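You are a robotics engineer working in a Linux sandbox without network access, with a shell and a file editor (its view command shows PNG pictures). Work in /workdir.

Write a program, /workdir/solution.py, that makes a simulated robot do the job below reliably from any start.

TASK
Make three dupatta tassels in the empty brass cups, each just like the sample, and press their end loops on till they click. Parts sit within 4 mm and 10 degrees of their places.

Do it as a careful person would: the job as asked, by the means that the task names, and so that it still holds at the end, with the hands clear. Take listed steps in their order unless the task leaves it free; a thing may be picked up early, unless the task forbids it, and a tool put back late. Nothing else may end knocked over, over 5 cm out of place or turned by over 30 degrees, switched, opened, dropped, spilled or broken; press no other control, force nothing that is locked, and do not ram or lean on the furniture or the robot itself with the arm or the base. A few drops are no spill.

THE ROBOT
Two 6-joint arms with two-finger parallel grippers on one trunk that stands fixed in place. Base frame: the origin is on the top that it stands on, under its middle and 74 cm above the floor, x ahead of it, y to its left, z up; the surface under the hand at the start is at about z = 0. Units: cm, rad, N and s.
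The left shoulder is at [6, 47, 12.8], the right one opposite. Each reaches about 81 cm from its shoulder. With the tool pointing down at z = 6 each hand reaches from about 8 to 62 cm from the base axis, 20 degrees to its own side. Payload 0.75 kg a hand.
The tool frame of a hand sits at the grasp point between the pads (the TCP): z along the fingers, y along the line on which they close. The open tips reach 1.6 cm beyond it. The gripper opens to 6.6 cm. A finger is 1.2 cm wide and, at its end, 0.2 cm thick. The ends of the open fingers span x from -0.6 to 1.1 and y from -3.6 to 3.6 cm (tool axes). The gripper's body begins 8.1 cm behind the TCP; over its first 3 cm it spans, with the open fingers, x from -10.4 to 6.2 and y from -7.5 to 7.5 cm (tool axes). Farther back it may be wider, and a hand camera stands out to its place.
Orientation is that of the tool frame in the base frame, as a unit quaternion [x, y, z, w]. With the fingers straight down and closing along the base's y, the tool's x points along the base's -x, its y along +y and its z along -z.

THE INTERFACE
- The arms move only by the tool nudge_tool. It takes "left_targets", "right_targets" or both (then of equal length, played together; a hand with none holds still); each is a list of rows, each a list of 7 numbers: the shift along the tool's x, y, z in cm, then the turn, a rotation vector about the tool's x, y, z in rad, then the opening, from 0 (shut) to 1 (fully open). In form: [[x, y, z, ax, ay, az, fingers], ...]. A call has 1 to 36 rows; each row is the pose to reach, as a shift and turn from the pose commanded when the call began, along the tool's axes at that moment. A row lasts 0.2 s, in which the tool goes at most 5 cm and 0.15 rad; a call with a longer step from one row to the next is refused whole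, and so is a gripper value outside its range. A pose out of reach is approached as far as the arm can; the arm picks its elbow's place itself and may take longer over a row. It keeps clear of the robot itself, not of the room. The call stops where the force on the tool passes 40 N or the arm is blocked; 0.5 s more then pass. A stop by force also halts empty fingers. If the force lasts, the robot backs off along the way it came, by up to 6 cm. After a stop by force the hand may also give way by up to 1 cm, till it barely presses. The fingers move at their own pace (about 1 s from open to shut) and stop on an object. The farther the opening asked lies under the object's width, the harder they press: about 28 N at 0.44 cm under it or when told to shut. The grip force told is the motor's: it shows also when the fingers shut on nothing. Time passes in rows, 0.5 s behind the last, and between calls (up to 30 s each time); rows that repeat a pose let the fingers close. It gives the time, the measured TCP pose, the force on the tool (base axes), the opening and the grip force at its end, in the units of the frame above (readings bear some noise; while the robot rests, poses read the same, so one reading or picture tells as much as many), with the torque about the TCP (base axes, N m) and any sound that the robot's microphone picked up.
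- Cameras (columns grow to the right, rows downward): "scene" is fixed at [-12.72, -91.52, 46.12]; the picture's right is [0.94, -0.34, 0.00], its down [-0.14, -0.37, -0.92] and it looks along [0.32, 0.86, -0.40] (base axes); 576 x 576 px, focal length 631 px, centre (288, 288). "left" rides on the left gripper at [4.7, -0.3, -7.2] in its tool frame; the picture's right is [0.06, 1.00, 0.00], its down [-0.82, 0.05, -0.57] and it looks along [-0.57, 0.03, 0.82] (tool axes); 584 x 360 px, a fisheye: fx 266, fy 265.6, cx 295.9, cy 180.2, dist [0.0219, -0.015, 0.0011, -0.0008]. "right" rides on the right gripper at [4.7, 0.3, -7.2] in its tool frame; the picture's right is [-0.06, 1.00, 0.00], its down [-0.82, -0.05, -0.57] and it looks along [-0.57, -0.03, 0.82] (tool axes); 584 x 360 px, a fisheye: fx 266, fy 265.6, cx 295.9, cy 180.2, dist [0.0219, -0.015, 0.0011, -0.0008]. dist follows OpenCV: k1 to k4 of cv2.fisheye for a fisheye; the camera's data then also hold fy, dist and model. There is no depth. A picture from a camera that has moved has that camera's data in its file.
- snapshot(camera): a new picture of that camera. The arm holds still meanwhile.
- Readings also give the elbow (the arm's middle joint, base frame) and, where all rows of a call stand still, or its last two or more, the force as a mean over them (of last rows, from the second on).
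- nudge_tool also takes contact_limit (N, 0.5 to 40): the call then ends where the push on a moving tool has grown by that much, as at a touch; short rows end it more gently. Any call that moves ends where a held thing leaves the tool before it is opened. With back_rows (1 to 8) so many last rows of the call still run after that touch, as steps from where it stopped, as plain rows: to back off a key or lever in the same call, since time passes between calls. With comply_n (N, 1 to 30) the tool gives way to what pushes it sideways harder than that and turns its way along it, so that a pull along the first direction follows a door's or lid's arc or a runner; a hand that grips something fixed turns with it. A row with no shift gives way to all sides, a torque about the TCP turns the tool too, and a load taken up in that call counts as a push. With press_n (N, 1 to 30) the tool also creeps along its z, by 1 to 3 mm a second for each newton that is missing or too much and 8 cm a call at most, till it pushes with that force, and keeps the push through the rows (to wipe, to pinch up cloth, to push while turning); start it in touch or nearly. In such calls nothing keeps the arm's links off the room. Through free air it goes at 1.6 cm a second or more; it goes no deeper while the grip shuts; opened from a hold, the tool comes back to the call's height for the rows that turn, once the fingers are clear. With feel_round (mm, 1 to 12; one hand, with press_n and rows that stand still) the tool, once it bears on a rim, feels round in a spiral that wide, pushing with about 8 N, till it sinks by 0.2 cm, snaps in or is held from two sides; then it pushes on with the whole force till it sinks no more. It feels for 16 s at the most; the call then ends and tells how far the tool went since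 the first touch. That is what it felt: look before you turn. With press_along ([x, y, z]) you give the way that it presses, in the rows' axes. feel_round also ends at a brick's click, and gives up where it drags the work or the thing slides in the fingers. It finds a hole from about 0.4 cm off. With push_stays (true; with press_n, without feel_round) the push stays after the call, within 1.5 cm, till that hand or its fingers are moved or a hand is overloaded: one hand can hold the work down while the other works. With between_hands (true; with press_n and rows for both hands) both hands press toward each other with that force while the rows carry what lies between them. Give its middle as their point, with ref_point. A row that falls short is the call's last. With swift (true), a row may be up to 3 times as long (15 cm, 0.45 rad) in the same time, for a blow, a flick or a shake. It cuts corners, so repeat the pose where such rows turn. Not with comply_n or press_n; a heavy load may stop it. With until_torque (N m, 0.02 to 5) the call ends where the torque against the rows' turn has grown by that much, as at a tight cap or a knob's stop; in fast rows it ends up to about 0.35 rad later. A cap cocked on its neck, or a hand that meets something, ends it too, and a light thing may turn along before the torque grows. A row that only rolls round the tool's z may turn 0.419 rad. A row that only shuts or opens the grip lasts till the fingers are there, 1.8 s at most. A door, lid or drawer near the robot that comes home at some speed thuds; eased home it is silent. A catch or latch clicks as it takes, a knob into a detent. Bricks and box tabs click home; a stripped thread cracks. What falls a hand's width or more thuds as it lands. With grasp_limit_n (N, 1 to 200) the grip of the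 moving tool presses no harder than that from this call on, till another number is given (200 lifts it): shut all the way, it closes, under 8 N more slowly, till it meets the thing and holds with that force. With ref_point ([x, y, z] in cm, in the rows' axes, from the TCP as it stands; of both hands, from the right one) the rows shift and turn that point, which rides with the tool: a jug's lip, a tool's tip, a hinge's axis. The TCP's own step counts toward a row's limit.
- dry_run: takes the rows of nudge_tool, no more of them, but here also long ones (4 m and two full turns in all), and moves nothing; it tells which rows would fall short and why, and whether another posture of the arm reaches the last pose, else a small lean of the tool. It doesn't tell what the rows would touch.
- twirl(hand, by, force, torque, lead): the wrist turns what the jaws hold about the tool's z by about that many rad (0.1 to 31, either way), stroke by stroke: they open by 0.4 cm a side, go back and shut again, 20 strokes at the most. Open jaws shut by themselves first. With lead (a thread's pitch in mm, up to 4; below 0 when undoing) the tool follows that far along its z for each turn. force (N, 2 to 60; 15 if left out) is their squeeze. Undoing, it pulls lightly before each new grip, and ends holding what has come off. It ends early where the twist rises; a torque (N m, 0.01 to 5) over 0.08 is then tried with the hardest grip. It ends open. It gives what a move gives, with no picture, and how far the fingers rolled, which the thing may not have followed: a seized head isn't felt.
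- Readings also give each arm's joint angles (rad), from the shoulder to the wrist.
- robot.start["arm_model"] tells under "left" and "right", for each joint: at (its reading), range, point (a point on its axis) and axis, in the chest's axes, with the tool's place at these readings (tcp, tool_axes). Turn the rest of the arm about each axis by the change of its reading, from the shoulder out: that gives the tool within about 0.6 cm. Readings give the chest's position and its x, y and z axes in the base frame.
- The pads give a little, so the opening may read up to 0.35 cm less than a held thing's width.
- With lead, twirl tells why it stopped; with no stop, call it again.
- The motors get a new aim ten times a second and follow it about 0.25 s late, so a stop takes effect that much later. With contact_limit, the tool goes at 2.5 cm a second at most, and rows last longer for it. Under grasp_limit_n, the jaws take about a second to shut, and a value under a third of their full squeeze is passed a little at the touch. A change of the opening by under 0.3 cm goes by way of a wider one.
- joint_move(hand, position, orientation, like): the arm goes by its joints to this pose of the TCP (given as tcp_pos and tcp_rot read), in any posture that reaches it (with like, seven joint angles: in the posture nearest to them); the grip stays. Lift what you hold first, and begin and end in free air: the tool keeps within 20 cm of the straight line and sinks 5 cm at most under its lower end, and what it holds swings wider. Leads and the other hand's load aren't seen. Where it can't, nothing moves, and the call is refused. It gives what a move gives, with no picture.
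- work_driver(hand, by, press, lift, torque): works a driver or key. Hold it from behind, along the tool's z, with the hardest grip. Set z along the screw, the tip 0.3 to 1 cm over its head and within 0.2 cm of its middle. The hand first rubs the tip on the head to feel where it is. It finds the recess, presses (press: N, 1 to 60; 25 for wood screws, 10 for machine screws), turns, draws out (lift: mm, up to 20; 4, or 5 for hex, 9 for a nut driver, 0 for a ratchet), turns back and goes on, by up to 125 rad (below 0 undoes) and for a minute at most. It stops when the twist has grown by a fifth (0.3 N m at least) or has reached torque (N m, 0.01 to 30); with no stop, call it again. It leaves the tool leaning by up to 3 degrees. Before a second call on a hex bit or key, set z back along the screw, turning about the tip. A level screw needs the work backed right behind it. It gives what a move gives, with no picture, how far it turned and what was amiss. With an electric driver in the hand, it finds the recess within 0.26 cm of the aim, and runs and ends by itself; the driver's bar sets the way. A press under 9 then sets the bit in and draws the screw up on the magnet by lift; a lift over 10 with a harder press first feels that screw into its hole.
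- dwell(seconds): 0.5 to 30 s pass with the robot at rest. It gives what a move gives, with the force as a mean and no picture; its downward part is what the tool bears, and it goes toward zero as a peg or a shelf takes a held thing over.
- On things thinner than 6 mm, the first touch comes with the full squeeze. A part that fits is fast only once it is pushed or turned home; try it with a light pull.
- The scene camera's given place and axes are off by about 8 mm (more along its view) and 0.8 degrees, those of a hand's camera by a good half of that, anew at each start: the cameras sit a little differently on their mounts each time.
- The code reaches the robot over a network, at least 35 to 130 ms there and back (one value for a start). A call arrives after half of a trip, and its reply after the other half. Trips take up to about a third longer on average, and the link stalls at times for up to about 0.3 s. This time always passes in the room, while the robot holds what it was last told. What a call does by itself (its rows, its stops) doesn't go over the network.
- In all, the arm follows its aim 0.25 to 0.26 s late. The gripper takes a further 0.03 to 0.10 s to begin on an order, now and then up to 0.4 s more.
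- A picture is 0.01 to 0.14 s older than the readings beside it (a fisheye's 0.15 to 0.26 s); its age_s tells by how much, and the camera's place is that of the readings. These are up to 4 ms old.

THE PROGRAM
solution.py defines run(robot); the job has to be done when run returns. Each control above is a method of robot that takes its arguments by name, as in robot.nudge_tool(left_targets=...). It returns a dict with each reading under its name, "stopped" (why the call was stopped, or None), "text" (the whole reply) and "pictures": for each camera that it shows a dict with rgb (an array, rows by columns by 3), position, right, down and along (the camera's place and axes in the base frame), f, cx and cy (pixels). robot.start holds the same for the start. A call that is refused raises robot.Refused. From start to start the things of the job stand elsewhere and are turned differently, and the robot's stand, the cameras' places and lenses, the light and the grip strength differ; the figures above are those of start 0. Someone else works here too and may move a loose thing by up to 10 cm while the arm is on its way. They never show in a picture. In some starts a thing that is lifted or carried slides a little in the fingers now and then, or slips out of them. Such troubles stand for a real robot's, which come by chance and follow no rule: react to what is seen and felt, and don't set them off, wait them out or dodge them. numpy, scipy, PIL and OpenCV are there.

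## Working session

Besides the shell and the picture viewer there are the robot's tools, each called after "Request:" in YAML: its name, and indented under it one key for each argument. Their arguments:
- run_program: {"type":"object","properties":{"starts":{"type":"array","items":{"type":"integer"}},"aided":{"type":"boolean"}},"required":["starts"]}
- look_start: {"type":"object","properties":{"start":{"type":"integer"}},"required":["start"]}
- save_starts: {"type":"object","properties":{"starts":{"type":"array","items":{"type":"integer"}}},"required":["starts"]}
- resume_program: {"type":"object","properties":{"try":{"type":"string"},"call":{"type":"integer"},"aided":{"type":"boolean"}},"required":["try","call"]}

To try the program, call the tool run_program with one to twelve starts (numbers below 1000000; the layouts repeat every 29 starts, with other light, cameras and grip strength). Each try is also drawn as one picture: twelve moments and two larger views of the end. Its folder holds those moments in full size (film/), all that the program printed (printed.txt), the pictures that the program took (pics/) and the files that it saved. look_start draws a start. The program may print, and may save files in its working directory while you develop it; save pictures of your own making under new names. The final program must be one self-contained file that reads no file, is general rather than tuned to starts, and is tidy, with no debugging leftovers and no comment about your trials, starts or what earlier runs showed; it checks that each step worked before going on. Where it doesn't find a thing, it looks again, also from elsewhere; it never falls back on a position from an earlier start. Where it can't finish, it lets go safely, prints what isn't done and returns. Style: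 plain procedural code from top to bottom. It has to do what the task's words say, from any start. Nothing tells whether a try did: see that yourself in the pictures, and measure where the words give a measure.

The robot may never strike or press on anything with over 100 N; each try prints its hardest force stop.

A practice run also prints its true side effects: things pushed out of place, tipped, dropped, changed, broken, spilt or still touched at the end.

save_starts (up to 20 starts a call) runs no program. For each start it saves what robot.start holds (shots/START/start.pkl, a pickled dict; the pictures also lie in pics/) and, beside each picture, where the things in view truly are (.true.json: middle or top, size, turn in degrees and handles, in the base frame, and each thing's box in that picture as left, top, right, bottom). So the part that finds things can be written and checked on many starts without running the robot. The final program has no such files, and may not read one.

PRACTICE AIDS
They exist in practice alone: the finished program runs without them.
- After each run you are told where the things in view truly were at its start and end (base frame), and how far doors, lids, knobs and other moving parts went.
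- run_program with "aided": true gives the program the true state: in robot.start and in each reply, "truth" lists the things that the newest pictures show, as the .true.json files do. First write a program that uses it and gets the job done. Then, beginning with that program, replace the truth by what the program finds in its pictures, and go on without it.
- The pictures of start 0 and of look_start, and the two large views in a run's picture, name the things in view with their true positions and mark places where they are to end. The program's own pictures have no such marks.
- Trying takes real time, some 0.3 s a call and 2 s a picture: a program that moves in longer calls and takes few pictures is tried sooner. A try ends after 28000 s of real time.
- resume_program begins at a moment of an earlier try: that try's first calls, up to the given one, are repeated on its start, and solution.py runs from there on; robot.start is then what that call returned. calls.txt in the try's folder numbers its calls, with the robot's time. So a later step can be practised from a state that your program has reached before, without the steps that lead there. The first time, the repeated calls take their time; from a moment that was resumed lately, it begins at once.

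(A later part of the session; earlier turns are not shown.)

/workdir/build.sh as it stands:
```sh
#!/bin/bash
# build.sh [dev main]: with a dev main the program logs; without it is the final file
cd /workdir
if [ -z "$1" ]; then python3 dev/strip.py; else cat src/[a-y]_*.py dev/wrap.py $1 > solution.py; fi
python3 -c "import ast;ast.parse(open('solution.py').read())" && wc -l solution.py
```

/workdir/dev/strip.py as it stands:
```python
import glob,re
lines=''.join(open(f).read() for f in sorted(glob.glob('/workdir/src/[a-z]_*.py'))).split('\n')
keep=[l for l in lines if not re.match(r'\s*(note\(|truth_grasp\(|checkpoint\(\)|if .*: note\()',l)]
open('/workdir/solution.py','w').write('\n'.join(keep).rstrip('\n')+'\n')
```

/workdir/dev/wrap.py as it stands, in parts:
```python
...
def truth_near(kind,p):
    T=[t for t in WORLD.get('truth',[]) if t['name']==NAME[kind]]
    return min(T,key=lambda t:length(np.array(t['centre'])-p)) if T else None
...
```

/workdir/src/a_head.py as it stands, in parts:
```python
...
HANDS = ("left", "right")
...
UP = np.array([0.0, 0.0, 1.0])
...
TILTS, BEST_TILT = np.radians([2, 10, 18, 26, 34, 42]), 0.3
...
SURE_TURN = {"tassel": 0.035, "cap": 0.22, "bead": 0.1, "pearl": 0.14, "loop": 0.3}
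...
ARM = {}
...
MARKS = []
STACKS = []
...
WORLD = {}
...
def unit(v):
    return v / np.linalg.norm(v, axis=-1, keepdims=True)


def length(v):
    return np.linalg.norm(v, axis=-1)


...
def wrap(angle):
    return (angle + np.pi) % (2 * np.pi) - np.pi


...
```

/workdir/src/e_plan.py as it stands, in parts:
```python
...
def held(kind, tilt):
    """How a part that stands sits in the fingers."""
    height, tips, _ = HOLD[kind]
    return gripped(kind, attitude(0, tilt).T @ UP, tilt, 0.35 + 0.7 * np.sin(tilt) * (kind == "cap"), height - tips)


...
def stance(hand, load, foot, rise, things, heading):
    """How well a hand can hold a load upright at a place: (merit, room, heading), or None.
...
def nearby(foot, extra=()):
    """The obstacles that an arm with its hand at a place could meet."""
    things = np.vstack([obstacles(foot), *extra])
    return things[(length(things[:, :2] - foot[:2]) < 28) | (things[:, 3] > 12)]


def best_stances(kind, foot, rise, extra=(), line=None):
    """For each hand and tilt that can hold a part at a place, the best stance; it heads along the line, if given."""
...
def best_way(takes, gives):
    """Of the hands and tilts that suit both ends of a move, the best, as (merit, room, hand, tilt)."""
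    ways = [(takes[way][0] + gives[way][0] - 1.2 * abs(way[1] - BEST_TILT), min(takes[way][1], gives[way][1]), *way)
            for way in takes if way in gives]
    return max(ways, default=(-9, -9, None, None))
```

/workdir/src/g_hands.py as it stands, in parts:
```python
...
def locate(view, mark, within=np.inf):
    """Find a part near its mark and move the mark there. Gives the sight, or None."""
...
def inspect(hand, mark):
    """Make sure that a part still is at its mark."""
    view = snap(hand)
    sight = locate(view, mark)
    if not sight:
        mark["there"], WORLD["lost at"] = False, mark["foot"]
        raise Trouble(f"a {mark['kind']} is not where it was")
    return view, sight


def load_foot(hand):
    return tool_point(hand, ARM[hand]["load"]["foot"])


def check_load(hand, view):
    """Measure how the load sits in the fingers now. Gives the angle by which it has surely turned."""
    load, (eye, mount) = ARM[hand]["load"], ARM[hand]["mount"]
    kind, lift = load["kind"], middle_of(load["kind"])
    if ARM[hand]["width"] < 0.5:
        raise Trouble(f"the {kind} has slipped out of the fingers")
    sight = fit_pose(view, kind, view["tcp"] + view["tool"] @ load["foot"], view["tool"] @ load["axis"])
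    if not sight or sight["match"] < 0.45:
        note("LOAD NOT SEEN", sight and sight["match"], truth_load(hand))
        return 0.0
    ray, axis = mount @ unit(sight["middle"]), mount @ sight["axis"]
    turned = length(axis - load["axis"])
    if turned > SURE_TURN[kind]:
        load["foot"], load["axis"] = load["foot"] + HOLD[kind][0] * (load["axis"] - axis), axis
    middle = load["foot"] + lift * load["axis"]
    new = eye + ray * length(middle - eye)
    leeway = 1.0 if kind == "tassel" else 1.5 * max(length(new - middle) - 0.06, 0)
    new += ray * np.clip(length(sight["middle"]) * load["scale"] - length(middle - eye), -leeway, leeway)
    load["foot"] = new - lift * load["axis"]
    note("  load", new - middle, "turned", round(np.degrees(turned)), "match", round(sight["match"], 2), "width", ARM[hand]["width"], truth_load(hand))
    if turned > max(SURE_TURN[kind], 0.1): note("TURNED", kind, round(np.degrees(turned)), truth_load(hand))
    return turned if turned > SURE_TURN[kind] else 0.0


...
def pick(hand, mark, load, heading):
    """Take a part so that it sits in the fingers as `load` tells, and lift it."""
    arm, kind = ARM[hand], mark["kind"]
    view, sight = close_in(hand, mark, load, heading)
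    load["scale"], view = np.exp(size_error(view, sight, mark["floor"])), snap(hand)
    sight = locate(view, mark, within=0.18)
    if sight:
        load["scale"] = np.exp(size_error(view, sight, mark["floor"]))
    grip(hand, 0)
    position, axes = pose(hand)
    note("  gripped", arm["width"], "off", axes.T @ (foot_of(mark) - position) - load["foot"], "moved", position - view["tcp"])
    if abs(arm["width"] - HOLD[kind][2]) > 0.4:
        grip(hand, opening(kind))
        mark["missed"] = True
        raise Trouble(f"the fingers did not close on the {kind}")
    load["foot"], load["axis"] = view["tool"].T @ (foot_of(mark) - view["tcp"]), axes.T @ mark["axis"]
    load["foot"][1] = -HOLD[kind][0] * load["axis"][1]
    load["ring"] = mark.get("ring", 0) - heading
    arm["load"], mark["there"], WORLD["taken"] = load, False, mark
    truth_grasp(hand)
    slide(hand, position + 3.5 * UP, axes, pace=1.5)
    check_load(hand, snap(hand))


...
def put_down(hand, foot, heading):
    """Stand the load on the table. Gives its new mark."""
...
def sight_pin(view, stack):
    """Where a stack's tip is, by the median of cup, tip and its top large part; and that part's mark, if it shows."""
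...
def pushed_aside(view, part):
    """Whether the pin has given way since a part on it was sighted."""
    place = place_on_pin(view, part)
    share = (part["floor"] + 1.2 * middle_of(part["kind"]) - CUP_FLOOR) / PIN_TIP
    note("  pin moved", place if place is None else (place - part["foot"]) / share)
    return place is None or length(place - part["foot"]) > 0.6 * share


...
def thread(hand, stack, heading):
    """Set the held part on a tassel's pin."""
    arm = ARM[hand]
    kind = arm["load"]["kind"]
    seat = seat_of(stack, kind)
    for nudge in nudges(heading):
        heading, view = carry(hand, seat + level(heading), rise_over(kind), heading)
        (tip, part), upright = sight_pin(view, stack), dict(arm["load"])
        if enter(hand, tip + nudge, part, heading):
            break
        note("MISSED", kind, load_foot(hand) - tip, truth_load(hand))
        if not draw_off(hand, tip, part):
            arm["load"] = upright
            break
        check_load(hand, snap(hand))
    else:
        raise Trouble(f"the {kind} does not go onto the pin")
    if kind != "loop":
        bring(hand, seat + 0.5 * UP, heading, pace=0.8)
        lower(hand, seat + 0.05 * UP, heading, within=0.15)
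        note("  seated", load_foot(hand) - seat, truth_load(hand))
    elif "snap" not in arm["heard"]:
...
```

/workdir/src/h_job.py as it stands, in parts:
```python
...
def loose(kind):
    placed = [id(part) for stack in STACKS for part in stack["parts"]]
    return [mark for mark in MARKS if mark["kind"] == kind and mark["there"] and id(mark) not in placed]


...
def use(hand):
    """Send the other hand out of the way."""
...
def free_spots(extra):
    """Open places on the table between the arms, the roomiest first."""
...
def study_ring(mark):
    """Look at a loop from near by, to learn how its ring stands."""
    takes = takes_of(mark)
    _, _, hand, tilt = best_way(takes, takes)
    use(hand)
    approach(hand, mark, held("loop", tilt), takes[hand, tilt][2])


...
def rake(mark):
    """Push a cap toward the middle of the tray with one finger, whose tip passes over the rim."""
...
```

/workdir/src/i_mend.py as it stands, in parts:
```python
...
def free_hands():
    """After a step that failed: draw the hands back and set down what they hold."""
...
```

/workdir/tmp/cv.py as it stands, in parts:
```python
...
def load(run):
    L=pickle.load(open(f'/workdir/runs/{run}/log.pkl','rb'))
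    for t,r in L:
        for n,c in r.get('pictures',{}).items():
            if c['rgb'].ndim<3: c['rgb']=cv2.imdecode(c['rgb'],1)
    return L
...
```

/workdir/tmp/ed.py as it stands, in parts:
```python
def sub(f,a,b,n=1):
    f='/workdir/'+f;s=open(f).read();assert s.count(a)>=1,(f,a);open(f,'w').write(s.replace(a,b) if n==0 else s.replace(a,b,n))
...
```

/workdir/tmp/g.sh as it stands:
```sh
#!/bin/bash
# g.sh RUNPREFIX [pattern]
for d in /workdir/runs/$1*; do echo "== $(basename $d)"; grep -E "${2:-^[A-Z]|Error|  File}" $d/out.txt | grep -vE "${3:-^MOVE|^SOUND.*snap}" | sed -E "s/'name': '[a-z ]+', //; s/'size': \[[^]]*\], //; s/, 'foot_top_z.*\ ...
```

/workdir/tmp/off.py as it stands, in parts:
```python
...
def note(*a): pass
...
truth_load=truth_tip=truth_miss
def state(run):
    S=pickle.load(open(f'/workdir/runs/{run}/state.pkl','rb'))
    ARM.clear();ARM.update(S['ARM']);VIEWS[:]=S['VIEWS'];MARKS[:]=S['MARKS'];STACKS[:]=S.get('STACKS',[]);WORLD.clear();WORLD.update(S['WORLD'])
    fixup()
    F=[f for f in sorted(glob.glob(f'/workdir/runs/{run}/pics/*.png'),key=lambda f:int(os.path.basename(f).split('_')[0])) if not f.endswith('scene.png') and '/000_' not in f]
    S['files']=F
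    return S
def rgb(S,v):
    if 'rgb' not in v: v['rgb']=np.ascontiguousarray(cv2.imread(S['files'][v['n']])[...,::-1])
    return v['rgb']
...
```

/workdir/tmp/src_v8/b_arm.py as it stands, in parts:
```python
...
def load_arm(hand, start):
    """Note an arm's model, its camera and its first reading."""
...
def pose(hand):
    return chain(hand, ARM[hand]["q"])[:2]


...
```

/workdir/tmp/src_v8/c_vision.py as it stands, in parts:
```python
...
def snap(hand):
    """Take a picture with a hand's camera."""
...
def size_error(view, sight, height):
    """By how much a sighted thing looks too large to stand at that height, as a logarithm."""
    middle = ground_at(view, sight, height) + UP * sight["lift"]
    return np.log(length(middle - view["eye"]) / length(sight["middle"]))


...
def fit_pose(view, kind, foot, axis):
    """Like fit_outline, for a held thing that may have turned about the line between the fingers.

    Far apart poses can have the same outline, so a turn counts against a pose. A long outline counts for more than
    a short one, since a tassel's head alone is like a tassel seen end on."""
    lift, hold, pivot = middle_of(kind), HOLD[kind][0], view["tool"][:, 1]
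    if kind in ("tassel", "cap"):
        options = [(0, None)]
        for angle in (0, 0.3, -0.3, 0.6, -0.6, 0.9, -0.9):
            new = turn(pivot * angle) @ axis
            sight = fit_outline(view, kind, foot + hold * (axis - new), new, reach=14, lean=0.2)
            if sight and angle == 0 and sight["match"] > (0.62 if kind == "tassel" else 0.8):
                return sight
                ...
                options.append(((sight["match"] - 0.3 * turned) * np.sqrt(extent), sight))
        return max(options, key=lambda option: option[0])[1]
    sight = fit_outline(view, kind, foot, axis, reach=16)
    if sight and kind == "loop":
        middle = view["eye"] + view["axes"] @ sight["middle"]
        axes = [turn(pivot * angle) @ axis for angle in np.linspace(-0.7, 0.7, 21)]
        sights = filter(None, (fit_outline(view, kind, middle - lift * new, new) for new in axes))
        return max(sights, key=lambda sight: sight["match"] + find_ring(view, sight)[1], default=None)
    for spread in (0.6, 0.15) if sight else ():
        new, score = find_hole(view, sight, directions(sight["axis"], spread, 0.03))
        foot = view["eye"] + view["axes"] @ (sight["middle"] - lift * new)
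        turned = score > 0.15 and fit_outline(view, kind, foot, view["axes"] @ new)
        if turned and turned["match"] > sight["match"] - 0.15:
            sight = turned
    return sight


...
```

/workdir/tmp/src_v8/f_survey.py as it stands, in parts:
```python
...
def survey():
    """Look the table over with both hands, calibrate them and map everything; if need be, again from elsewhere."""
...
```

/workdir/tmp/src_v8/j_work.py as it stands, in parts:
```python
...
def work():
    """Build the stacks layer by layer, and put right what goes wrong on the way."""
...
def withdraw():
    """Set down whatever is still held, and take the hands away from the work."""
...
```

View /workdir/tmp/a.png

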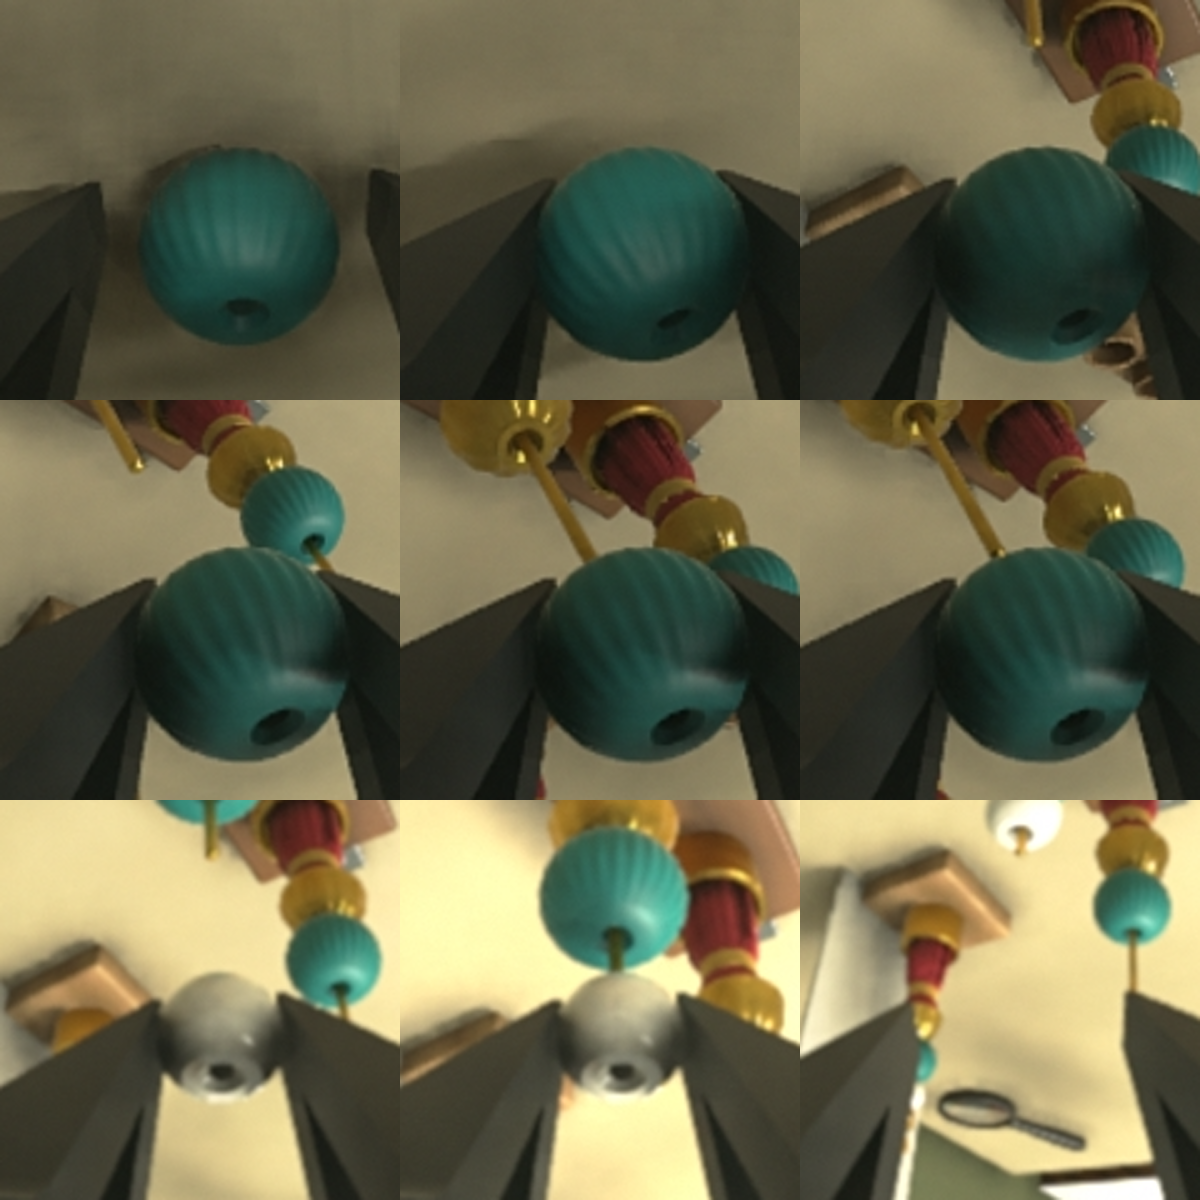

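```bash
cd /workdir/tmp; python3 - <<'E'
from ed import *
sub(G,'''    turned = length(axis - load["axis"])
    if turned > SURE_TURN[kind]:
''','''    turned = length(axis - load["axis"])
    sure = turned > SURE_TURN[kind]
    if sure:
''')
sub(G,'leeway = 1.0 if kind == "tassel" else 1.5','leeway = 1.0 if sure or kind == "tassel" else 1.5')
sub(G,"    return turned if turned > SURE_TURN[kind] else 0.0","    return turned if sure else 0.0")
sub(G,'''    view = snap(hand)
    note("  entered", load_foot(hand) - tip, truth_load(hand))
    deep = load_foot(hand)[2] < tip[2] - (0.27 if loop else 0.55)
    if not deep or check_load(hand, view) > 0.25 or (part and pushed_aside(view, part)):
        return False
''','''    view, load = snap(hand), dict(arm["load"])
    note("  entered", load_foot(hand) - tip, truth_load(hand))
    deep = load_foot(hand)[2] < tip[2] - (0.27 if loop else 0.55)
    straight = deep and check_load(hand, view) < 0.28
    arm["load"] = load
    if not straight or (part and pushed_aside(view, part)):
        return False
''')
sub(G,'''        (tip, part), upright = sight_pin(view, stack), dict(arm["load"])
''','''        tip, part = sight_pin(view, stack)
''')
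sub(G,'''            arm["load"] = upright
''','')
sub(V,'''    for spread in (0.6, 0.15) if sight else ():
''','''    seen_through = sight and kind == "pearl" and abs(unit(sight["middle"]) @ sight["axis"]) > 0.975
    for spread in (0.6, 0.15) if sight and not seen_through else ():
''')
sub(V,'''    a short one, since a tassel's head alone is like a tassel seen end on."""''','''    a short one, since a tassel's head alone is like a tassel seen end on. A pearl's hole isn't dark if the ground
    shows through it."""''')
sub(G,'''    position, axes = pose(hand)
    note("  gripped"''','''    position, axes = pose(hand)
    note("  gripped"''')
E
cat > y8.py <<'E'
from off import *
np.set_printoptions(suppress=True,precision=2,linewidth=200,legacy='1.25')
S=state('021_start31');A=S['ALL']
for n in range(73,80): rgb(S,A[n])
m={'kind':'bead','foot':np.array([58.55,-15.07,0]),'floor':0.,'axis':UP}
s=locate(A[75],m);scale=np.exp(size_error(A[75],s,0.));print(m['foot'],scale)
L={'kind':'bead','tilt':np.radians(18),'foot':A[75]['tool'].T@(m['foot']-A[75]['tcp']),'axis':A[75]['tool'].T@UP,'scale':scale};L['foot'][1]=0
ARM['right']['load']=L;ARM['right']['width']=2.3
for n in (76,77,78):
    v=A[n];t=min([t for t in S['CALLS'][v['call']-1][2]['truth'] if t['name']=='large bead'],key=lambda t:length(np.array(t['centre'])-v['tcp']))
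    print(check_load('right',v),np.array(t['centre'])-(v['tcp']+v['tool']@(L['foot']+1.15*L['axis'])))
E
python3 y8.py; sed -n '/^def enter/,/^def draw_off/p;/^def thread/,$p' ../src/g_hands.py
```

```text
[ 58.55 -15.07  -0.  ] 1.0069159795657612
0.0 [-0.54  0.95  0.54]
0.3570950791079765 [-0.4   0.68 -0.12]
0.0 [-0.32  0.61 -0.13]
def enter(hand, tip, part, heading):
    """Lower the load over the tip of the pin. Gives True if it has gone on, and a loop if it has clicked."""
    arm = ARM[hand]
    arm["heard"], loop = "", arm["load"]["kind"] == "loop"
    hover(hand, tip + 0.45 * UP, heading)
    lower(hand, tip - (0.45 if loop else 1.0) * UP, heading, step=0.25, within=0.15)
    if loop and "snap" in arm["heard"]:
        return True
    view, load = snap(hand), dict(arm["load"])
    note("  entered", load_foot(hand) - tip, truth_load(hand))
    deep = load_foot(hand)[2] < tip[2] - (0.27 if loop else 0.55)
    straight = deep and check_load(hand, view) < 0.28
    arm["load"] = load
    if not straight or (part and pushed_aside(view, part)):
        return False
    return not loop or press(hand, np.r_[tip[:2], SEAT["loop"]], heading)


def draw_off(hand, tip, part):
def thread(hand, stack, heading):
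    """Set the held part on a tassel's pin."""
    arm = ARM[hand]
    kind = arm["load"]["kind"]
    seat = seat_of(stack, kind)
    for nudge in nudges(heading):
        heading, view = carry(hand, seat + level(heading), rise_over(kind), heading)
        tip, part = sight_pin(view, stack)
        if enter(hand, tip + nudge, part, heading):
            break
        note("MISSED", kind, load_foot(hand) - tip, truth_load(hand))
        if not draw_off(hand, tip, part):
            break
        check_load(hand, snap(hand))
    else:
        raise Trouble(f"the {kind} does not go onto the pin")
    if kind != "loop":
        bring(hand, seat + 0.5 * UP, heading, pace=0.8)
        lower(hand, seat + 0.05 * UP, heading, within=0.15)
        note("  seated", load_foot(hand) - seat, truth_load(hand))
    elif "snap" not in arm["heard"]:
        press(hand, seat, heading)
    release(hand)
    mark = new_mark(kind, seat, seat[2])
    if kind == "loop": note("  ring", np.degrees(WORLD["row"]), truth_near(kind, seat))
    if "snap" not in arm["heard"] if kind == "loop" else place_on_pin(snap(hand), mark) is None:
        mark["there"], WORLD["lost at"], WORLD["doubted"] = False, seat, stack
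        raise Trouble(f"the {kind} does not sit on its pin")
    stack["parts"].append(mark)
```

```bash
cd /workdir; cat > dev/m9.py <<'E'
def across_test():
    WORLD.update(shaken=False, doubted=None, prepared=False, searched=set())
    for mark,tilt in zip(loose('loop'),TILTS[[3,2,5]]):
        try:
            study_ring(mark)
            takes=best_stances('loop',mark['foot'],3.5,(),mark['ring']+np.pi/2)
            takes={k:v for k,v in takes.items() if abs(k[1]-tilt)<.01} or takes
            spot=free_spots(())[0];there=best_stances('loop',spot,3.5)
            _,room,hand,tilt=best_way(takes,there)
            load=held('loop',tilt);heading=takes[hand,tilt][2]
            best=mark['ring']+np.pi/2;best=heading+wrap(2*(best-heading))/2
            st=stance(hand,load,mark['foot'],3.5,nearby(mark['foot']),best)
            if st and st[1]>.5: heading=best
            note('ACROSS',hand,np.degrees([tilt,heading,mark['ring']]),room)
            use(hand);pick(hand,mark,load,heading);new=put_down(hand,spot,there[hand,tilt][2])
            note('STANDS',truth_near('loop',new['foot']))
        except Trouble as t:
            note('TROUBLE',t);free_hands()
    for mark in loose('cap'):
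        if mark['floor']>.2:
            try: rake(mark);note('RAKED',truth_near('cap',mark['foot']))
            except Trouble as t: note('TROUBLE',t);free_hands()
def main(robot):
    import os
    WORLD['robot']=robot
    for h in HANDS: load_arm(h,robot.start)
    survey()
    print([(m['kind'],m['foot']) for m in MARKS if m['there']])
    if int(os.getcwd().split('start')[-1])>=100: across_test()
    try: work()
    finally:
        withdraw();print('DONE',[len(s['parts']) for s in STACKS])
E
./build.sh dev/m9.py; python3 - <<'E'
import json,glob
for s in range(29):
    T={}
    for f in glob.glob(f'/workdir/shots/{s}/pics/*.true.json'):
        d=json.load(open(f))
        for t in (d if isinstance(d,list) else next(v for v in d.values() if isinstance(v,list))):
            T[json.dumps(t.get('centre',t.get('middle')))]=t
    c=[t for t in T.values() if t['name']=='bell cap' and 1.1<t.get('centre',t.get('middle'))[2]<1.4]
    if c: print(s,[t.get('centre') for t in c],end='; ')
E
```

```text
2349 solution.py
0 [[26.3, -31.9, 1.2]]; 4 [[19.7, -26.1, 1.2]]; 6 [[33.8, -21.5, 1.2]]; 8 [[21.3, -28.0, 1.2]]; 16 [[15.6, -22.5, 1.2]]; 21 [[33.3, -15.1, 1.2]]; 22 [[40.7, -9.4, 1.2]]; 23 [[37.9, -37.4, 1.2]]; 24 [[17.6, -36.8, 1.2], [31.2, -38.6, 1.2]]; 26 [[26.2, -31.6, 1.2]]; 27 [[28.3, -8.5, 1.2]]; 
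```

Request:
run_program:
  starts: [56,57,54,85,86,111,109,116,108,120]
  aided: true

```text
start 56: the simulator could not run this start; take another

start 57: the simulator could not run this start; take another

start 54: the simulator could not run this start; take another

start 85: the simulator could not run this start; take another

start 86: the simulator could not run this start; take another

start 111: the simulator could not run this start; take another

start 109: the simulator could not run this start; take another

start 116: the simulator could not run this start; take another

start 108: the simulator could not run this start; take another

start 120: the simulator could not run this start; take another
```

```bash
cd /workdir; df -h /workdir /tmp | cat; free -m; ps aux --sort=-%mem | head -8 | cut -c1-160; ls -dt runs/* | head -12; du -sh runs tmp shots; ls runs/022* 2>/dev/null | head
```

```text
Filesystem      Size  Used Avail Use% Mounted on
/dev/vda        252G  4.5G   77G   6% /
/dev/vda        252G  4.5G   77G   6% /
               total        used        free      shared  buff/cache   available
Mem:            3987         309        3731          13         141        3678
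Swap:              0           0           0
USER       PID %CPU %MEM    VSZ   RSS TTY      STAT START   TIME COMMAND
root         1  0.6  0.3  69508 13956 ?        S<Ll 16:45   2:07 /process_api --firecracker-init --addr 0.0.0.0:2024 --max-ws-buffer-size 32768 --block-local-co
agent      599  0.0  0.1   6032  5048 ?        Ss   16:47   0:01 bash /dev/fd/3
agent     8192  0.0  0.1   7112  4216 ?        R    21:56   0:00 ps aux --sort=-%mem
agent     3935  0.0  0.1   5392  4200 ?        S    19:12   0:00 sh -c while true; do echo $(date +%T) $(free -m | sed -n 2p) $(pgrep -c python); sleep 60; done
agent     8180  0.0  0.0   7696  3424 ?        S    21:56   0:00 sleep 60
agent     8194  0.0  0.0   7696  3352 ?        S    21:56   0:00 cut -c1-160
runs/022_start111
runs/022_start54
runs/022_start56
runs/022_start86
runs/022_start85
runs/022_start57
runs/022_start108
runs/022_start109
runs/022_start120
runs/022_start116
runs/021_start28
runs/021_start24
2.5G	runs
492M	tmp
90M	shots
runs/022_start108:
out.txt
pics
printed.txt
solution.py

runs/022_start109:
out.txt
pics
printed.txt
```

```bash
cd /workdir; tail -14 tmp/mem.txt; dmesg 2>/dev/null | tail -5; for d in runs/022*; do tail -1 $d/out.txt | cut -c1-120; done; cat runs/022*/printed.txt | head
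```

```text
21:43:37 Mem: 3987 467 3189 13 566 3519 2
21:44:37 Mem: 3987 465 3005 13 752 3521 2
21:45:37 Mem: 3987 364 3107 13 753 3623 1
21:46:37 Mem: 3987 363 3129 13 731 3623 1
21:47:37 Mem: 3987 597 3065 13 561 3389 9
21:48:37 Mem: 3987 989 2647 13 587 2997 21
21:49:38 Mem: 3987 1227 2380 13 617 2760 21
21:50:38 Mem: 3987 1338 2321 13 565 2648 21
21:51:38 Mem: 3987 1361 2293 13 570 2625 21
21:52:38 Mem: 3987 1357 2514 13 354 2630 21
21:53:38 Mem: 3987 1356 2533 13 335 2631 21
21:54:38 Mem: 3987 1261 2685 13 278 2725 20
21:55:38 Mem: 3987 374 3550 13 300 3612 1
21:56:38 Mem: 3987 307 3733 13 141 3679 1
travel right 21
travel right 26
END t 124.7 calls 75 pics 31 cpu 27
travel right 23
travel right 42
travel left 21
travel left 25
  grasp | T-e [-0.11 -0.2  -0.03] tilt 0
  located [-0.01  0.01 -0.  ] | T-e [ 0.07  0.5  -0.05] tilt 0
travel left 27
```

```bash
cd /workdir; tail -32 runs/022_start111/out.txt | cut -c1-200; ls runs/022_start111
```

```text
   sight loop (1.0, 0.68, -0.01, array([ 0.17, -0.68, -0.78], dtype=float32))
  located [-0.01  0.    0.  ] | T-e [-0.01  0.36 -0.  ] tilt 0
  gripped 1.21 off [-0.02 -0.06 -0.12] moved [ 0.    0.01 -0.02]
  grasp | T-e [-0.04  0.31  0.02] tilt 1
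  load [-0.04 -0.01 -0.02] turned 4 match 1.0 width 1.2 | T-e [-0.07  0.43 -0.06] tilt 1
travel right 127
  load [0.01 0.   0.01] turned 4 match 1.0 width 1.2 | T-e [-0.15  0.13 -0.02] tilt 1
   sink [-0.01 -0.    0.35] 0.1
   sink [ 0.04 -0.04  0.08] 0.11
   sight loop (1.0, 0.62, -0.008, array([ 0.15, -0.57, -0.73], dtype=float32))
  located [ 0.05 -0.04  0.  ] | T-e [-0.15  0.14 -0.  ] tilt 0
STANDS {'name': 'end loop', 'centre': [17.9, 0.1, 1.3], 'size': [1.4, 1.3, 2.6], 'yaw': -55.0, 'tilt': 0, 'foot_top_z': [0.0, 2.6]} call 73 pic 30
travel right 15
   sight loop (0.86, 0.55, 0.036, array([ 0.13, -0.62, -0.71], dtype=float32))
  located [ 0.24  0.35 -0.03] | T-e [-0.26 -0.15 -0.  ] tilt 0
Traceback (most recent call last):
  File "solution.py", line 2293, in run
    try: main(Spy(robot))
         ~~~~^^^^^^^^^^^^
  File "solution.py", line 2346, in main
    if int(os.getcwd().split('start')[-1])>=100: across_test()
                                                 ~~~~~~~~~~~^^
  File "solution.py", line 2327, in across_test
    load=held('loop',tilt);heading=takes[hand,tilt][2]
  File "solution.py", line 1242, in held
    return gripped(kind, attitude(0, tilt).T @ UP, tilt, 0.35 + 0.7 * np.sin(tilt) * (kind == "cap"), height - tips)
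                         ~~~~~~~~^^^^^^^^^
  File "solution.py", line 174, in attitude
    return turn(UP * heading) @ turn([0, np.pi - tilt, 0])
                                         ~~~~~~^~~~~~
TypeError: unsupported operand type(s) for -: 'float' and 'NoneType'
END t 124.7 calls 75 pics 31 cpu 27
out.txt
pics
printed.txt
solution.py
state.pkl
```

```bash
cd /workdir; python3 - <<'E'
s=open('dev/m9.py').read()
s=s.replace("""            takes={k:v for k,v in takes.items() if abs(k[1]-tilt)<.01} or takes
            spot=free_spots(())[0];there=best_stances('loop',spot,3.5)
""","""            spot=free_spots(())[0];there=best_stances('loop',spot,3.5)
            takes={k:v for k,v in takes.items() if abs(k[1]-tilt)<.01 and k in there and v[1]>.3} or takes
""").replace("            load=held('loop',tilt);heading","            if room<.2: continue\n            load=held('loop',tilt);heading")
open('dev/m9.py','w').write(s)
E
./build.sh dev/m9.py; W=170 tmp/g.sh 022 'ACROSS|STANDS|TROUBLE|TURNED|RAKE|RELAY'
```

```text
2350 solution.py
== 022_start108
ACROSS right [ 26. -2.92 -117.12] 0.6397191144851406 call 54 pic 24
STANDS {'centre': [15.1, 18.1, 1.3], 'yaw': 146.0, 'tilt': 0} call 75 pic 30
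ACROSS right [ 18. 11.73 -78.27] 2.5944055742114998 call 77 pic 31
== 022_start109
ACROSS right [ 26. 176.95 -93.05] 1.6549715596992236 call 54 pic 24
STANDS {'centre': [20.9, -0.3, 1.3], 'yaw': -19.0, 'tilt': 0} call 73 pic 30
== 022_start111
ACROSS right [ 26. -41.97 -173.03] 0.344377538863919 call 54 pic 24
STANDS {'centre': [17.9, 0.1, 1.3], 'yaw': -55.0, 'tilt': 0} call 73 pic 30
== 022_start116
ACROSS right [ 26. 17.66 107.66] 1.5371237137559435 call 54 pic 24
STANDS {'centre': [14.8, 9.1, 1.3], 'yaw': -9.0, 'tilt': 0} call 74 pic 30
ACROSS right [ 18. 40.51 -49.49] 3.2435401072876657 call 76 pic 31
== 022_start120
ACROSS right [ 26. 109.31 -115.27] 1.4373462374359378 call 54 pic 24
STANDS {'centre': [14.9, 9.4, 1.3], 'yaw': 36.0, 'tilt': 0} call 76 pic 30
== 022_start54
== 022_start56
== 022_start57
== 022_start85
== 022_start86
```

Request:
run_program:
  starts: [56,57,111,109]
  aided: true

```text
start 56: the program ran to its end; ended at 849 s after 639 calls; force stops 0; side effects: none; picture: runs/023_start56/film.png
truly, at the start (base frame, cm): silk tassel middle [33.9, 43.2, 7.2], turned -91.0 degrees; bell cap middle [13.2, -13.1, 0.8], turned -170.0 degrees; large bead middle [35.0, -37.4, 1.2], turned -5.0 degrees; pearl bead middle [36.6, -24.4, 1.2], turned 11.0 degrees; silk tassel middle [33.8, 37.4, 7.2], turned -91.0 degrees; bell cap middle [28.3, -8.5, 1.2], turned -89.0 degrees; large bead middle [26.3, 24.9, 1.2], turned 18.0 degrees; pearl bead middle [28.1, 3.4, 0.8], turned 122.0 degrees; silk tassel middle [33.6, 31.6, 7.2], turned -91.0 degrees; bell cap middle [26.5, 16.5, 0.8], turned -43.0 degrees; large bead middle [14.9, -33.2, 1.2], turned -76.0 degrees; pearl bead middle [12.6, -1.7, 0.8], turned 120.0 degrees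; end loop middle [51.5, 4.3, 1.3], turned -29.0 degrees; end loop middle [42.9, -20.1, 1.7], turned 171.0 degrees; end loop middle [32.2, 15.5, 1.3], turned -104.0 degrees; tassel stand middle [33.8, 37.4, 1.2], turned -91.0 degrees
truly, at the end (base frame, cm): silk tassel middle [37.5, 3.1, 8.2], turned -123.0 degrees; bell cap middle [37.5, 3.0, 9.2], turned 169.0 degrees; large bead middle [37.4, 3.1, 11.2], turned 36.0 degrees; pearl bead middle [37.5, 3.0, 13.1], turned 33.0 degrees; silk tassel middle [37.5, 10.0, 8.2], turned -124.0 degrees; bell cap middle [37.4, 17.1, 9.2], turned -73.0 degrees; large bead middle [37.5, 17.0, 11.2], turned 22.0 degrees; pearl bead middle [37.5, 10.1, 13.1], turned 136.0 degrees; silk tassel middle [37.4, 17.0, 8.2], turned -105.0 degrees; bell cap middle [37.5, 10.1, 9.2], turned -38.0 degrees; large bead middle [37.5, 10.0, 11.2], turned -140.0 degrees; pearl bead middle [37.5, 17.0, 13.1], turned -158.0 degrees; end loop middle [37.4, 17.0, 15.2], turned -93.0 degrees; end loop middle [37.5, 3.1, 15.2], turned -90.0 degrees; end loop middle [37.5, 10.0, 15.2], turned -91.0 degrees; tassel stand middle [33.5, 37.4, 1.2], turned -91.0 degrees

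start 57: the program ran to its end; ended at 800 s after 579 calls; force stops 0; side effects: none; picture: runs/023_start57/film.png
truly, at the start (base frame, cm): silk tassel middle [27.2, 45.6, 7.2], turned -130.0 degrees; bell cap middle [37.5, 7.6, 0.8], turned -73.0 degrees; large bead middle [38.1, -29.9, 1.2], turned -121.0 degrees; pearl bead middle [34.1, -39.8, 0.8], turned -156.0 degrees; silk tassel middle [23.4, 41.2, 7.2], turned -130.0 degrees; bell cap middle [7.9, -13.2, 0.8], turned -117.0 degrees; large bead middle [31.1, -22.8, 1.6], turned -25.0 degrees; pearl bead middle [14.7, 9.5, 0.8], turned 151.0 degrees; silk tassel middle [19.7, 36.7, 7.2], turned -130.0 degrees; bell cap middle [39.2, -2.4, 0.8], turned 86.0 degrees; large bead middle [11.9, -1.1, 1.2], turned 140.0 degrees; pearl bead middle [14.2, -36.3, 0.8], turned -100.0 degrees; end loop middle [45.9, -13.9, 1.3], turned 84.0 degrees; end loop middle [38.4, -24.2, 1.3], turned 100.0 degrees; ball of yarn middle [48.1, -26.9, 4.7], turned -97.0 degrees; bead tray middle [25.5, -20.0, 0.6], turned -90.0 degrees
truly, at the end (base frame, cm): silk tassel middle [27.5, 17.0, 8.2], turned 176.0 degrees; bell cap middle [27.4, 17.0, 9.2], turned -76.0 degrees; large bead middle [27.5, 10.0, 11.2], turned -50.0 degrees; pearl bead middle [27.4, 3.0, 13.1], turned -103.0 degrees; silk tassel middle [27.5, 10.0, 8.2], turned -168.0 degrees; bell cap middle [27.5, 3.0, 9.2], turned -137.0 degrees; large bead middle [27.5, 3.0, 11.2], turned -1.0 degrees; pearl bead middle [27.5, 10.0, 13.1], turned 169.0 degrees; silk tassel middle [27.5, 3.0, 8.2], turned -170.0 degrees; bell cap middle [27.5, 10.0, 9.2], turned 74.0 degrees; large bead middle [27.5, 16.9, 11.2], turned -145.0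 degrees; pearl bead middle [27.5, 16.9, 13.1], turned 26.0 degrees; end loop middle [27.5, 17.0, 15.2], turned 92.0 degrees; end loop middle [27.5, 3.0, 15.2], turned 91.0 degrees; end loop middle [27.5, 10.0, 15.2], turned -89.0 degrees; tassel stand middle [23.2, 41.3, 1.2], turned -130.0 degrees

start 111: the program ran to its end; ended at 1044 s after 782 calls; force stops 0; side effects: none; picture: runs/023_start111/film.png
truly, at the start (base frame, cm): silk tassel middle [11.9, 26.9, 7.2], turned -66.0 degrees; bell cap middle [17.6, -36.8, 1.2], turned 159.0 degrees; large bead middle [9.5, -18.0, 1.2], turned 69.0 degrees; pearl bead middle [37.6, -18.4, 0.8], turned -22.0 degrees; silk tassel middle [14.3, 21.6, 7.2], turned -66.0 degrees; bell cap middle [19.8, -14.4, 0.8], turned -149.0 degrees; large bead middle [32.7, -16.8, 1.2], turned 76.0 degrees; pearl bead middle [34.1, -50.3, 0.8], turned -130.0 degrees; silk tassel middle [16.7, 16.4, 7.2], turned -66.0 degrees; bell cap middle [31.2, -38.6, 1.2], turned 145.0 degrees; large bead middle [10.9, -10.4, 1.2], turned -96.0 degrees; pearl bead middle [45.7, -11.0, 0.8], turned 94.0 degrees; end loop middle [38.7, -36.0, 1.3], turned -167.0 degrees; end loop middle [29.1, -53.9, 1.3], turned -92.0 degrees; end loop middle [16.6, -24.0, 1.7], turned 163.0 degrees; magnifying glass middle [56.5, 43.0, 0.9], turned -65.0 degrees
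truly, at the end (base frame, cm): silk tassel middle [27.5, -4.9, 8.2], turned -59.0 degrees; bell cap middle [27.5, -11.9, 9.2], turned -119.0 degrees; large bead middle [27.5, -5.0, 11.2], turned 46.0 degrees; pearl bead middle [27.5, -11.9, 13.1], turned -5.0 degrees; silk tassel middle [27.5, 2.0, 8.2], turned -58.0 degrees; bell cap middle [27.5, -4.9, 9.2], turned -162.0 degrees; large bead middle [27.5, -12.0, 11.2], turned 9.0 degrees; pearl bead middle [27.6, 2.0, 13.1], turned -128.0 degrees; silk tassel middle [27.5, -12.0, 8.2], turned -84.0 degrees; bell cap middle [27.6, 2.0, 9.2], turned -177.0 degrees; large bead middle [27.6, 2.0, 11.2], turned -113.0 degrees; pearl bead middle [27.5, -5.0, 13.1], turned 117.0 degrees; end loop middle [27.6, 2.0, 15.2], turned -89.0 degrees; end loop middle [27.5, -4.9, 15.2], turned -93.0 degrees; end loop middle [27.5, -12.0, 15.2], turned 101.0 degrees; ball of yarn middle [48.1, -41.9, 4.7], turned -97.0 degrees

start 109: the program ran to its end; ended at 794 s after 584 calls; force stops 0; side effects: none; picture: runs/023_start109/film.png
truly, at the start (base frame, cm): silk tassel middle [33.7, 46.7, 7.2], turned -90.0 degrees; bell cap middle [40.7, -9.4, 1.2], turned -69.0 degrees; large bead middle [26.1, -15.0, 1.6], turned 91.0 degrees; pearl bead middle [25.8, -23.7, 1.2], turned 155.0 degrees; silk tassel middle [33.7, 40.9, 7.2], turned -90.0 degrees; bell cap middle [19.2, 10.9, 0.8], turned 136.0 degrees; large bead middle [48.1, -1.7, 1.2], turned 130.0 degrees; pearl bead middle [40.5, -0.9, 0.8], turned -18.0 degrees; silk tassel middle [33.7, 35.1, 7.2], turned -90.0 degrees; bell cap middle [49.5, 7.2, 0.8], turned -160.0 degrees; large bead middle [40.0, 16.5, 1.2], turned -113.0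 degrees; pearl bead middle [10.8, -18.1, 0.8], turned 68.0 degrees; end loop middle [30.1, -16.0, 1.7], turned -63.0 degrees; end loop middle [32.1, -34.8, 1.3], turned -70.0 degrees; end loop middle [10.0, -2.9, 1.3], turned 86.0 degrees; spare bead middle [29.2, -10.6, 1.6], turned -85.0 degrees
truly, at the end (base frame, cm): silk tassel middle [32.5, 3.0, 8.2], turned -133.0 degrees; bell cap middle [32.5, 3.0, 9.2], turned -27.0 degrees; large bead middle [32.5, 3.0, 11.2], turned 96.0 degrees; pearl bead middle [32.6, 3.0, 13.1], turned 138.0 degrees; silk tassel middle [32.5, 10.1, 8.2], turned -117.0 degrees; bell cap middle [32.5, 17.1, 9.2], turned 159.0 degrees; large bead middle [32.5, 16.9, 11.2], turned 131.0 degrees; pearl bead middle [32.4, 10.1, 13.1], turned -18.0 degrees; silk tassel middle [32.5, 17.0, 8.2], turned -117.0 degrees; bell cap middle [32.4, 10.1, 9.2], turned 151.0 degrees; large bead middle [32.5, 10.1, 11.2], turned -125.0 degrees; pearl bead middle [32.6, 17.0, 13.1], turned 106.0 degrees; end loop middle [32.5, 17.0, 15.2], turned -90.0 degrees; end loop middle [32.5, 3.0, 15.2], turned -88.0 degrees; end loop middle [32.5, 10.1, 15.2], turned -95.0 degrees; tassel stand middle [33.7, 40.9, 1.2], turned -90.0 degrees
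```

```bash
cd /workdir; W=170 tmp/g.sh 023 'ACROSS|STANDS|TROUBLE|TURNED|RAKE|RELAY|MISSED|raked|LOAD NOT|CAME|thud'; grep -A14 '^RAKE ' runs/023_start56/out.txt | cut -c1-150;  grep -A12 '^RELAY loop' runs/023_start57/out.txt | grep -E 'RELAY|gripped|load'| cut -c1-150
```

```text
== 023_start109
ACROSS right [ 26. 176.7 -93.3] 1.6502208388359003 call 54 pic 24
STANDS {'centre': [20.9, -0.2, 1.3], 'yaw': -18.0, 'tilt': 0} call 72 pic 30
ACROSS right [ 18. 24.85 114.85] 1.0395872991767523 call 74 pic 31
STANDS {'centre': [24.0, 5.9, 1.3], 'yaw': -17.0, 'tilt': 0} call 93 pic 37
ACROSS right [ 42. 40.24 -65.75] 1.5515771818541015 call 95 pic 38
STANDS {'centre': [14.9, -6.3, 1.3], 'yaw': -63.0, 'tilt': 0} call 116 pic 44
RAKE [40.73 -9.3 0.36] right 18 2.347327656496158 0.8885453069525149 call 116 pic 44
 raked [ 0.07 -3.03 0.07] [ 0.05 -1. -0. ]
RAKED {'centre': [40.9, -11.3, 1.2], 'yaw': -73.0, 'tilt': 0} call 126 pic 47
TROUBLE a cap is not where it was 316.7 call 216 pic 67
TURNED bead 6 | T-e [-0.1 -0.07 -0.06] tilt 0 call 361 pic 103
== 023_start111
ACROSS right [ 26. -41.93 -168.74] 0.34437753886370737 call 54 pic 24
STANDS {'centre': [17.8, 0.1, 1.3], 'yaw': -57.0, 'tilt': 0} call 81 pic 30
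ACROSS right [ 42. -47.04 -137.04] 1.511331301172953 call 85 pic 32
TROUBLE a loop's ring stands otherwise than it seemed call 89 pic 34
RAKE [ 31.2 -38.88 0.38] right 18 17.86179354746369 3.753913435208351 call 92 pic 34
 raked [-1.18 3.16 -0.02] [-0.3 0.95 -0. ]
RAKED {'centre': [30.9, -36.2, 1.2], 'yaw': 140.0, 'tilt': 0} call 102 pic 37
RAKE [ 17.61 -37.01 0.39] right -12 55.71846836073595 0.38567086926292765 call 102 pic 37
 raked [ 2.42 -1.78 -0.09] [ 0.83 -0.56 -0. ]
RAKED {'centre': [19.4, -38.3, 1.2], 'yaw': 159.0, 'tilt': 0} call 112 pic 40
RELAY cap [ 19.39 -38.52 0.4 ] to [18. -9. 0.] right -24 call 264 pic 72
MISSED cap [ 0.01 -0.02 -0.96] | T-e [-0.02 0.39 -0.14] tilt 2 call 308 pic 84
TURNED pearl 11 | T-e [-0.11 -0.02 0.24] tilt 0 call 441 pic 116
MISSED pearl [-0.03 0.04 0.05] | T-e [-0.27 0.16 0.05] tilt 49 call 500 pic 130
MISSED pearl [0.01 0.02 0.03] | T-e [-0.21 0.18 0.07] tilt 47 call 516 pic 134
MISSED pearl [-0.11 -0.28 -0.17] | T-e [-0.29 0.12 0.17] tilt 40 call 533 pic 138
MISSED pearl [0.16 0.34 0.01] | T-e [-0.22 0.08 0.09] tilt 40 call 548 pic 142
MISSED pearl [-0.19 -0.32 -0.14] | T-e [-0.3 0.08 0.04] tilt 40 call 564 pic 146
MISSED pearl [0.19 0.42 0.02] | T-e [-0.29 0.08 0.08] tilt 40 call 578 pic 150
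TROUBLE the pin of a tassel is not to be seen 813.9 call 625 pic 161
MISSED loop [-0.1 -0.04 0.96] | T-e [-0.2 -0.11 0.04] tilt 13 call 667 pic 173
TROUBLE a loop's ring stands otherwise than it seemed 969.2 call 726 pic 185
MISSED loop [-0.05 -0.41 -1.18] | T-e [-0.45 -0.24 0.18] tilt 20 call 760 pic 191
TURNED loop 20 | T-e [-0.34 0.11 0.07] tilt 21 call 766 pic 194
== 023_start56
RAKE [27.77 -9.01 0.34] right 18 60.185026659198236 0.18970699673931934 call 207 pic 55
 raked [ 2.79 -1.61 0.09] [ 0.87 -0.5 -0. ]
RELAY bead [ 14.15 -33.55 0. ] to [18. 6. 0.] right -24 call 306 pic 79
TURNED bead 8 | T-e [0.68 0.33 0.09] tilt 0 call 317 pic 83
MISSED loop [-0.09 0.18 -0.04] | T-e [0.3 0.43 0.04] tilt 1 call 539 pic 134
TURNED loop 24 | T-e [-0.11 0.22 0.34] tilt 0 call 554 pic 138
MISSED loop [ 0.06 -0.08 -0.37] | T-e [0.25 0.49 0.07] tilt 0 call 554 pic 138
MISSED loop [-0.1 -0.11 -0.09] | T-e [0.31 0.51 0.09] tilt 1 call 570 pic 142
MISSED loop [0.1 0.13 0.37] | T-e [0.3 0.49 0.03] tilt 0 call 586 pic 146
MISSED loop [-0.35 -0.25 -0.09] | T-e [ 0.24 0.45 -0.01] tilt 1 call 601 pic 150
MISSED loop [ 0.24 0.18 -0.03] | T-e [0.26 0.44 0.03] tilt 0 call 616 pic 154
== 023_start57
RELAY pearl [ 14.5 -36.16 -0.01] to [15. 6. 0.] right -24 call 403 pic 97
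RELAY loop [ 38.66 -23.98 -0. ] to [15. 9. 0.] right 26 call 518 pic 125
RAKE [27.77 -9.01  0.34] right 18 60.185026659198236 0.18970699673931934 call 207 pic 55
travel right 22
   sight cap (1.0, 1.0, 0.012, array([ 0.11, -0.53, -1.09], dtype=float32))
  located [-0.07 -0.01  0.06] | T-e [0.59 0.51 0.  ] tilt 0
   sight cap (0.99, 1.0, 0.021, array([ 0.09, -0.45, -1.21], dtype=float32))
  located [ 0.01 -0.    0.  ] | T-e [ 0.58  0.52 -0.  ] tilt 0
   sink [ 0.01 -0.13  0.09] 0
  raked [ 2.79 -1.61  0.09] [ 0.87 -0.5  -0.  ]
   sight cap (1.0, 1.0, 0.02, array([ 0.11, -0.48, -1.03], dtype=float32))
  located [-0.07  0.64  0.  ] | T-e [0.54 0.44 0.  ] tilt 0
travel right 21
MOVE cap [29.86 -9.64  0.4 ] to [37.17 16.53  1.8 ] left 18 rooms 0.7 3.5 headings [-67.16 -44.34] 311.1 call 217 pic 58
travel left 34
   sight cap (0.92, 1.0, 0.015, array([ 0.09, -0.55, -0.79], dtype=float32))
  located [0.03 0.01 0.  ] | T-e [0.5  0.43 0.  ] tilt 0
RELAY loop [ 38.66 -23.98  -0.  ] to [15.  9.  0.] right 26 call 518 pic 125
  gripped 1.16 off [-0.04 -0.1  -0.08] moved [-0.15  0.04 -0.15]
```

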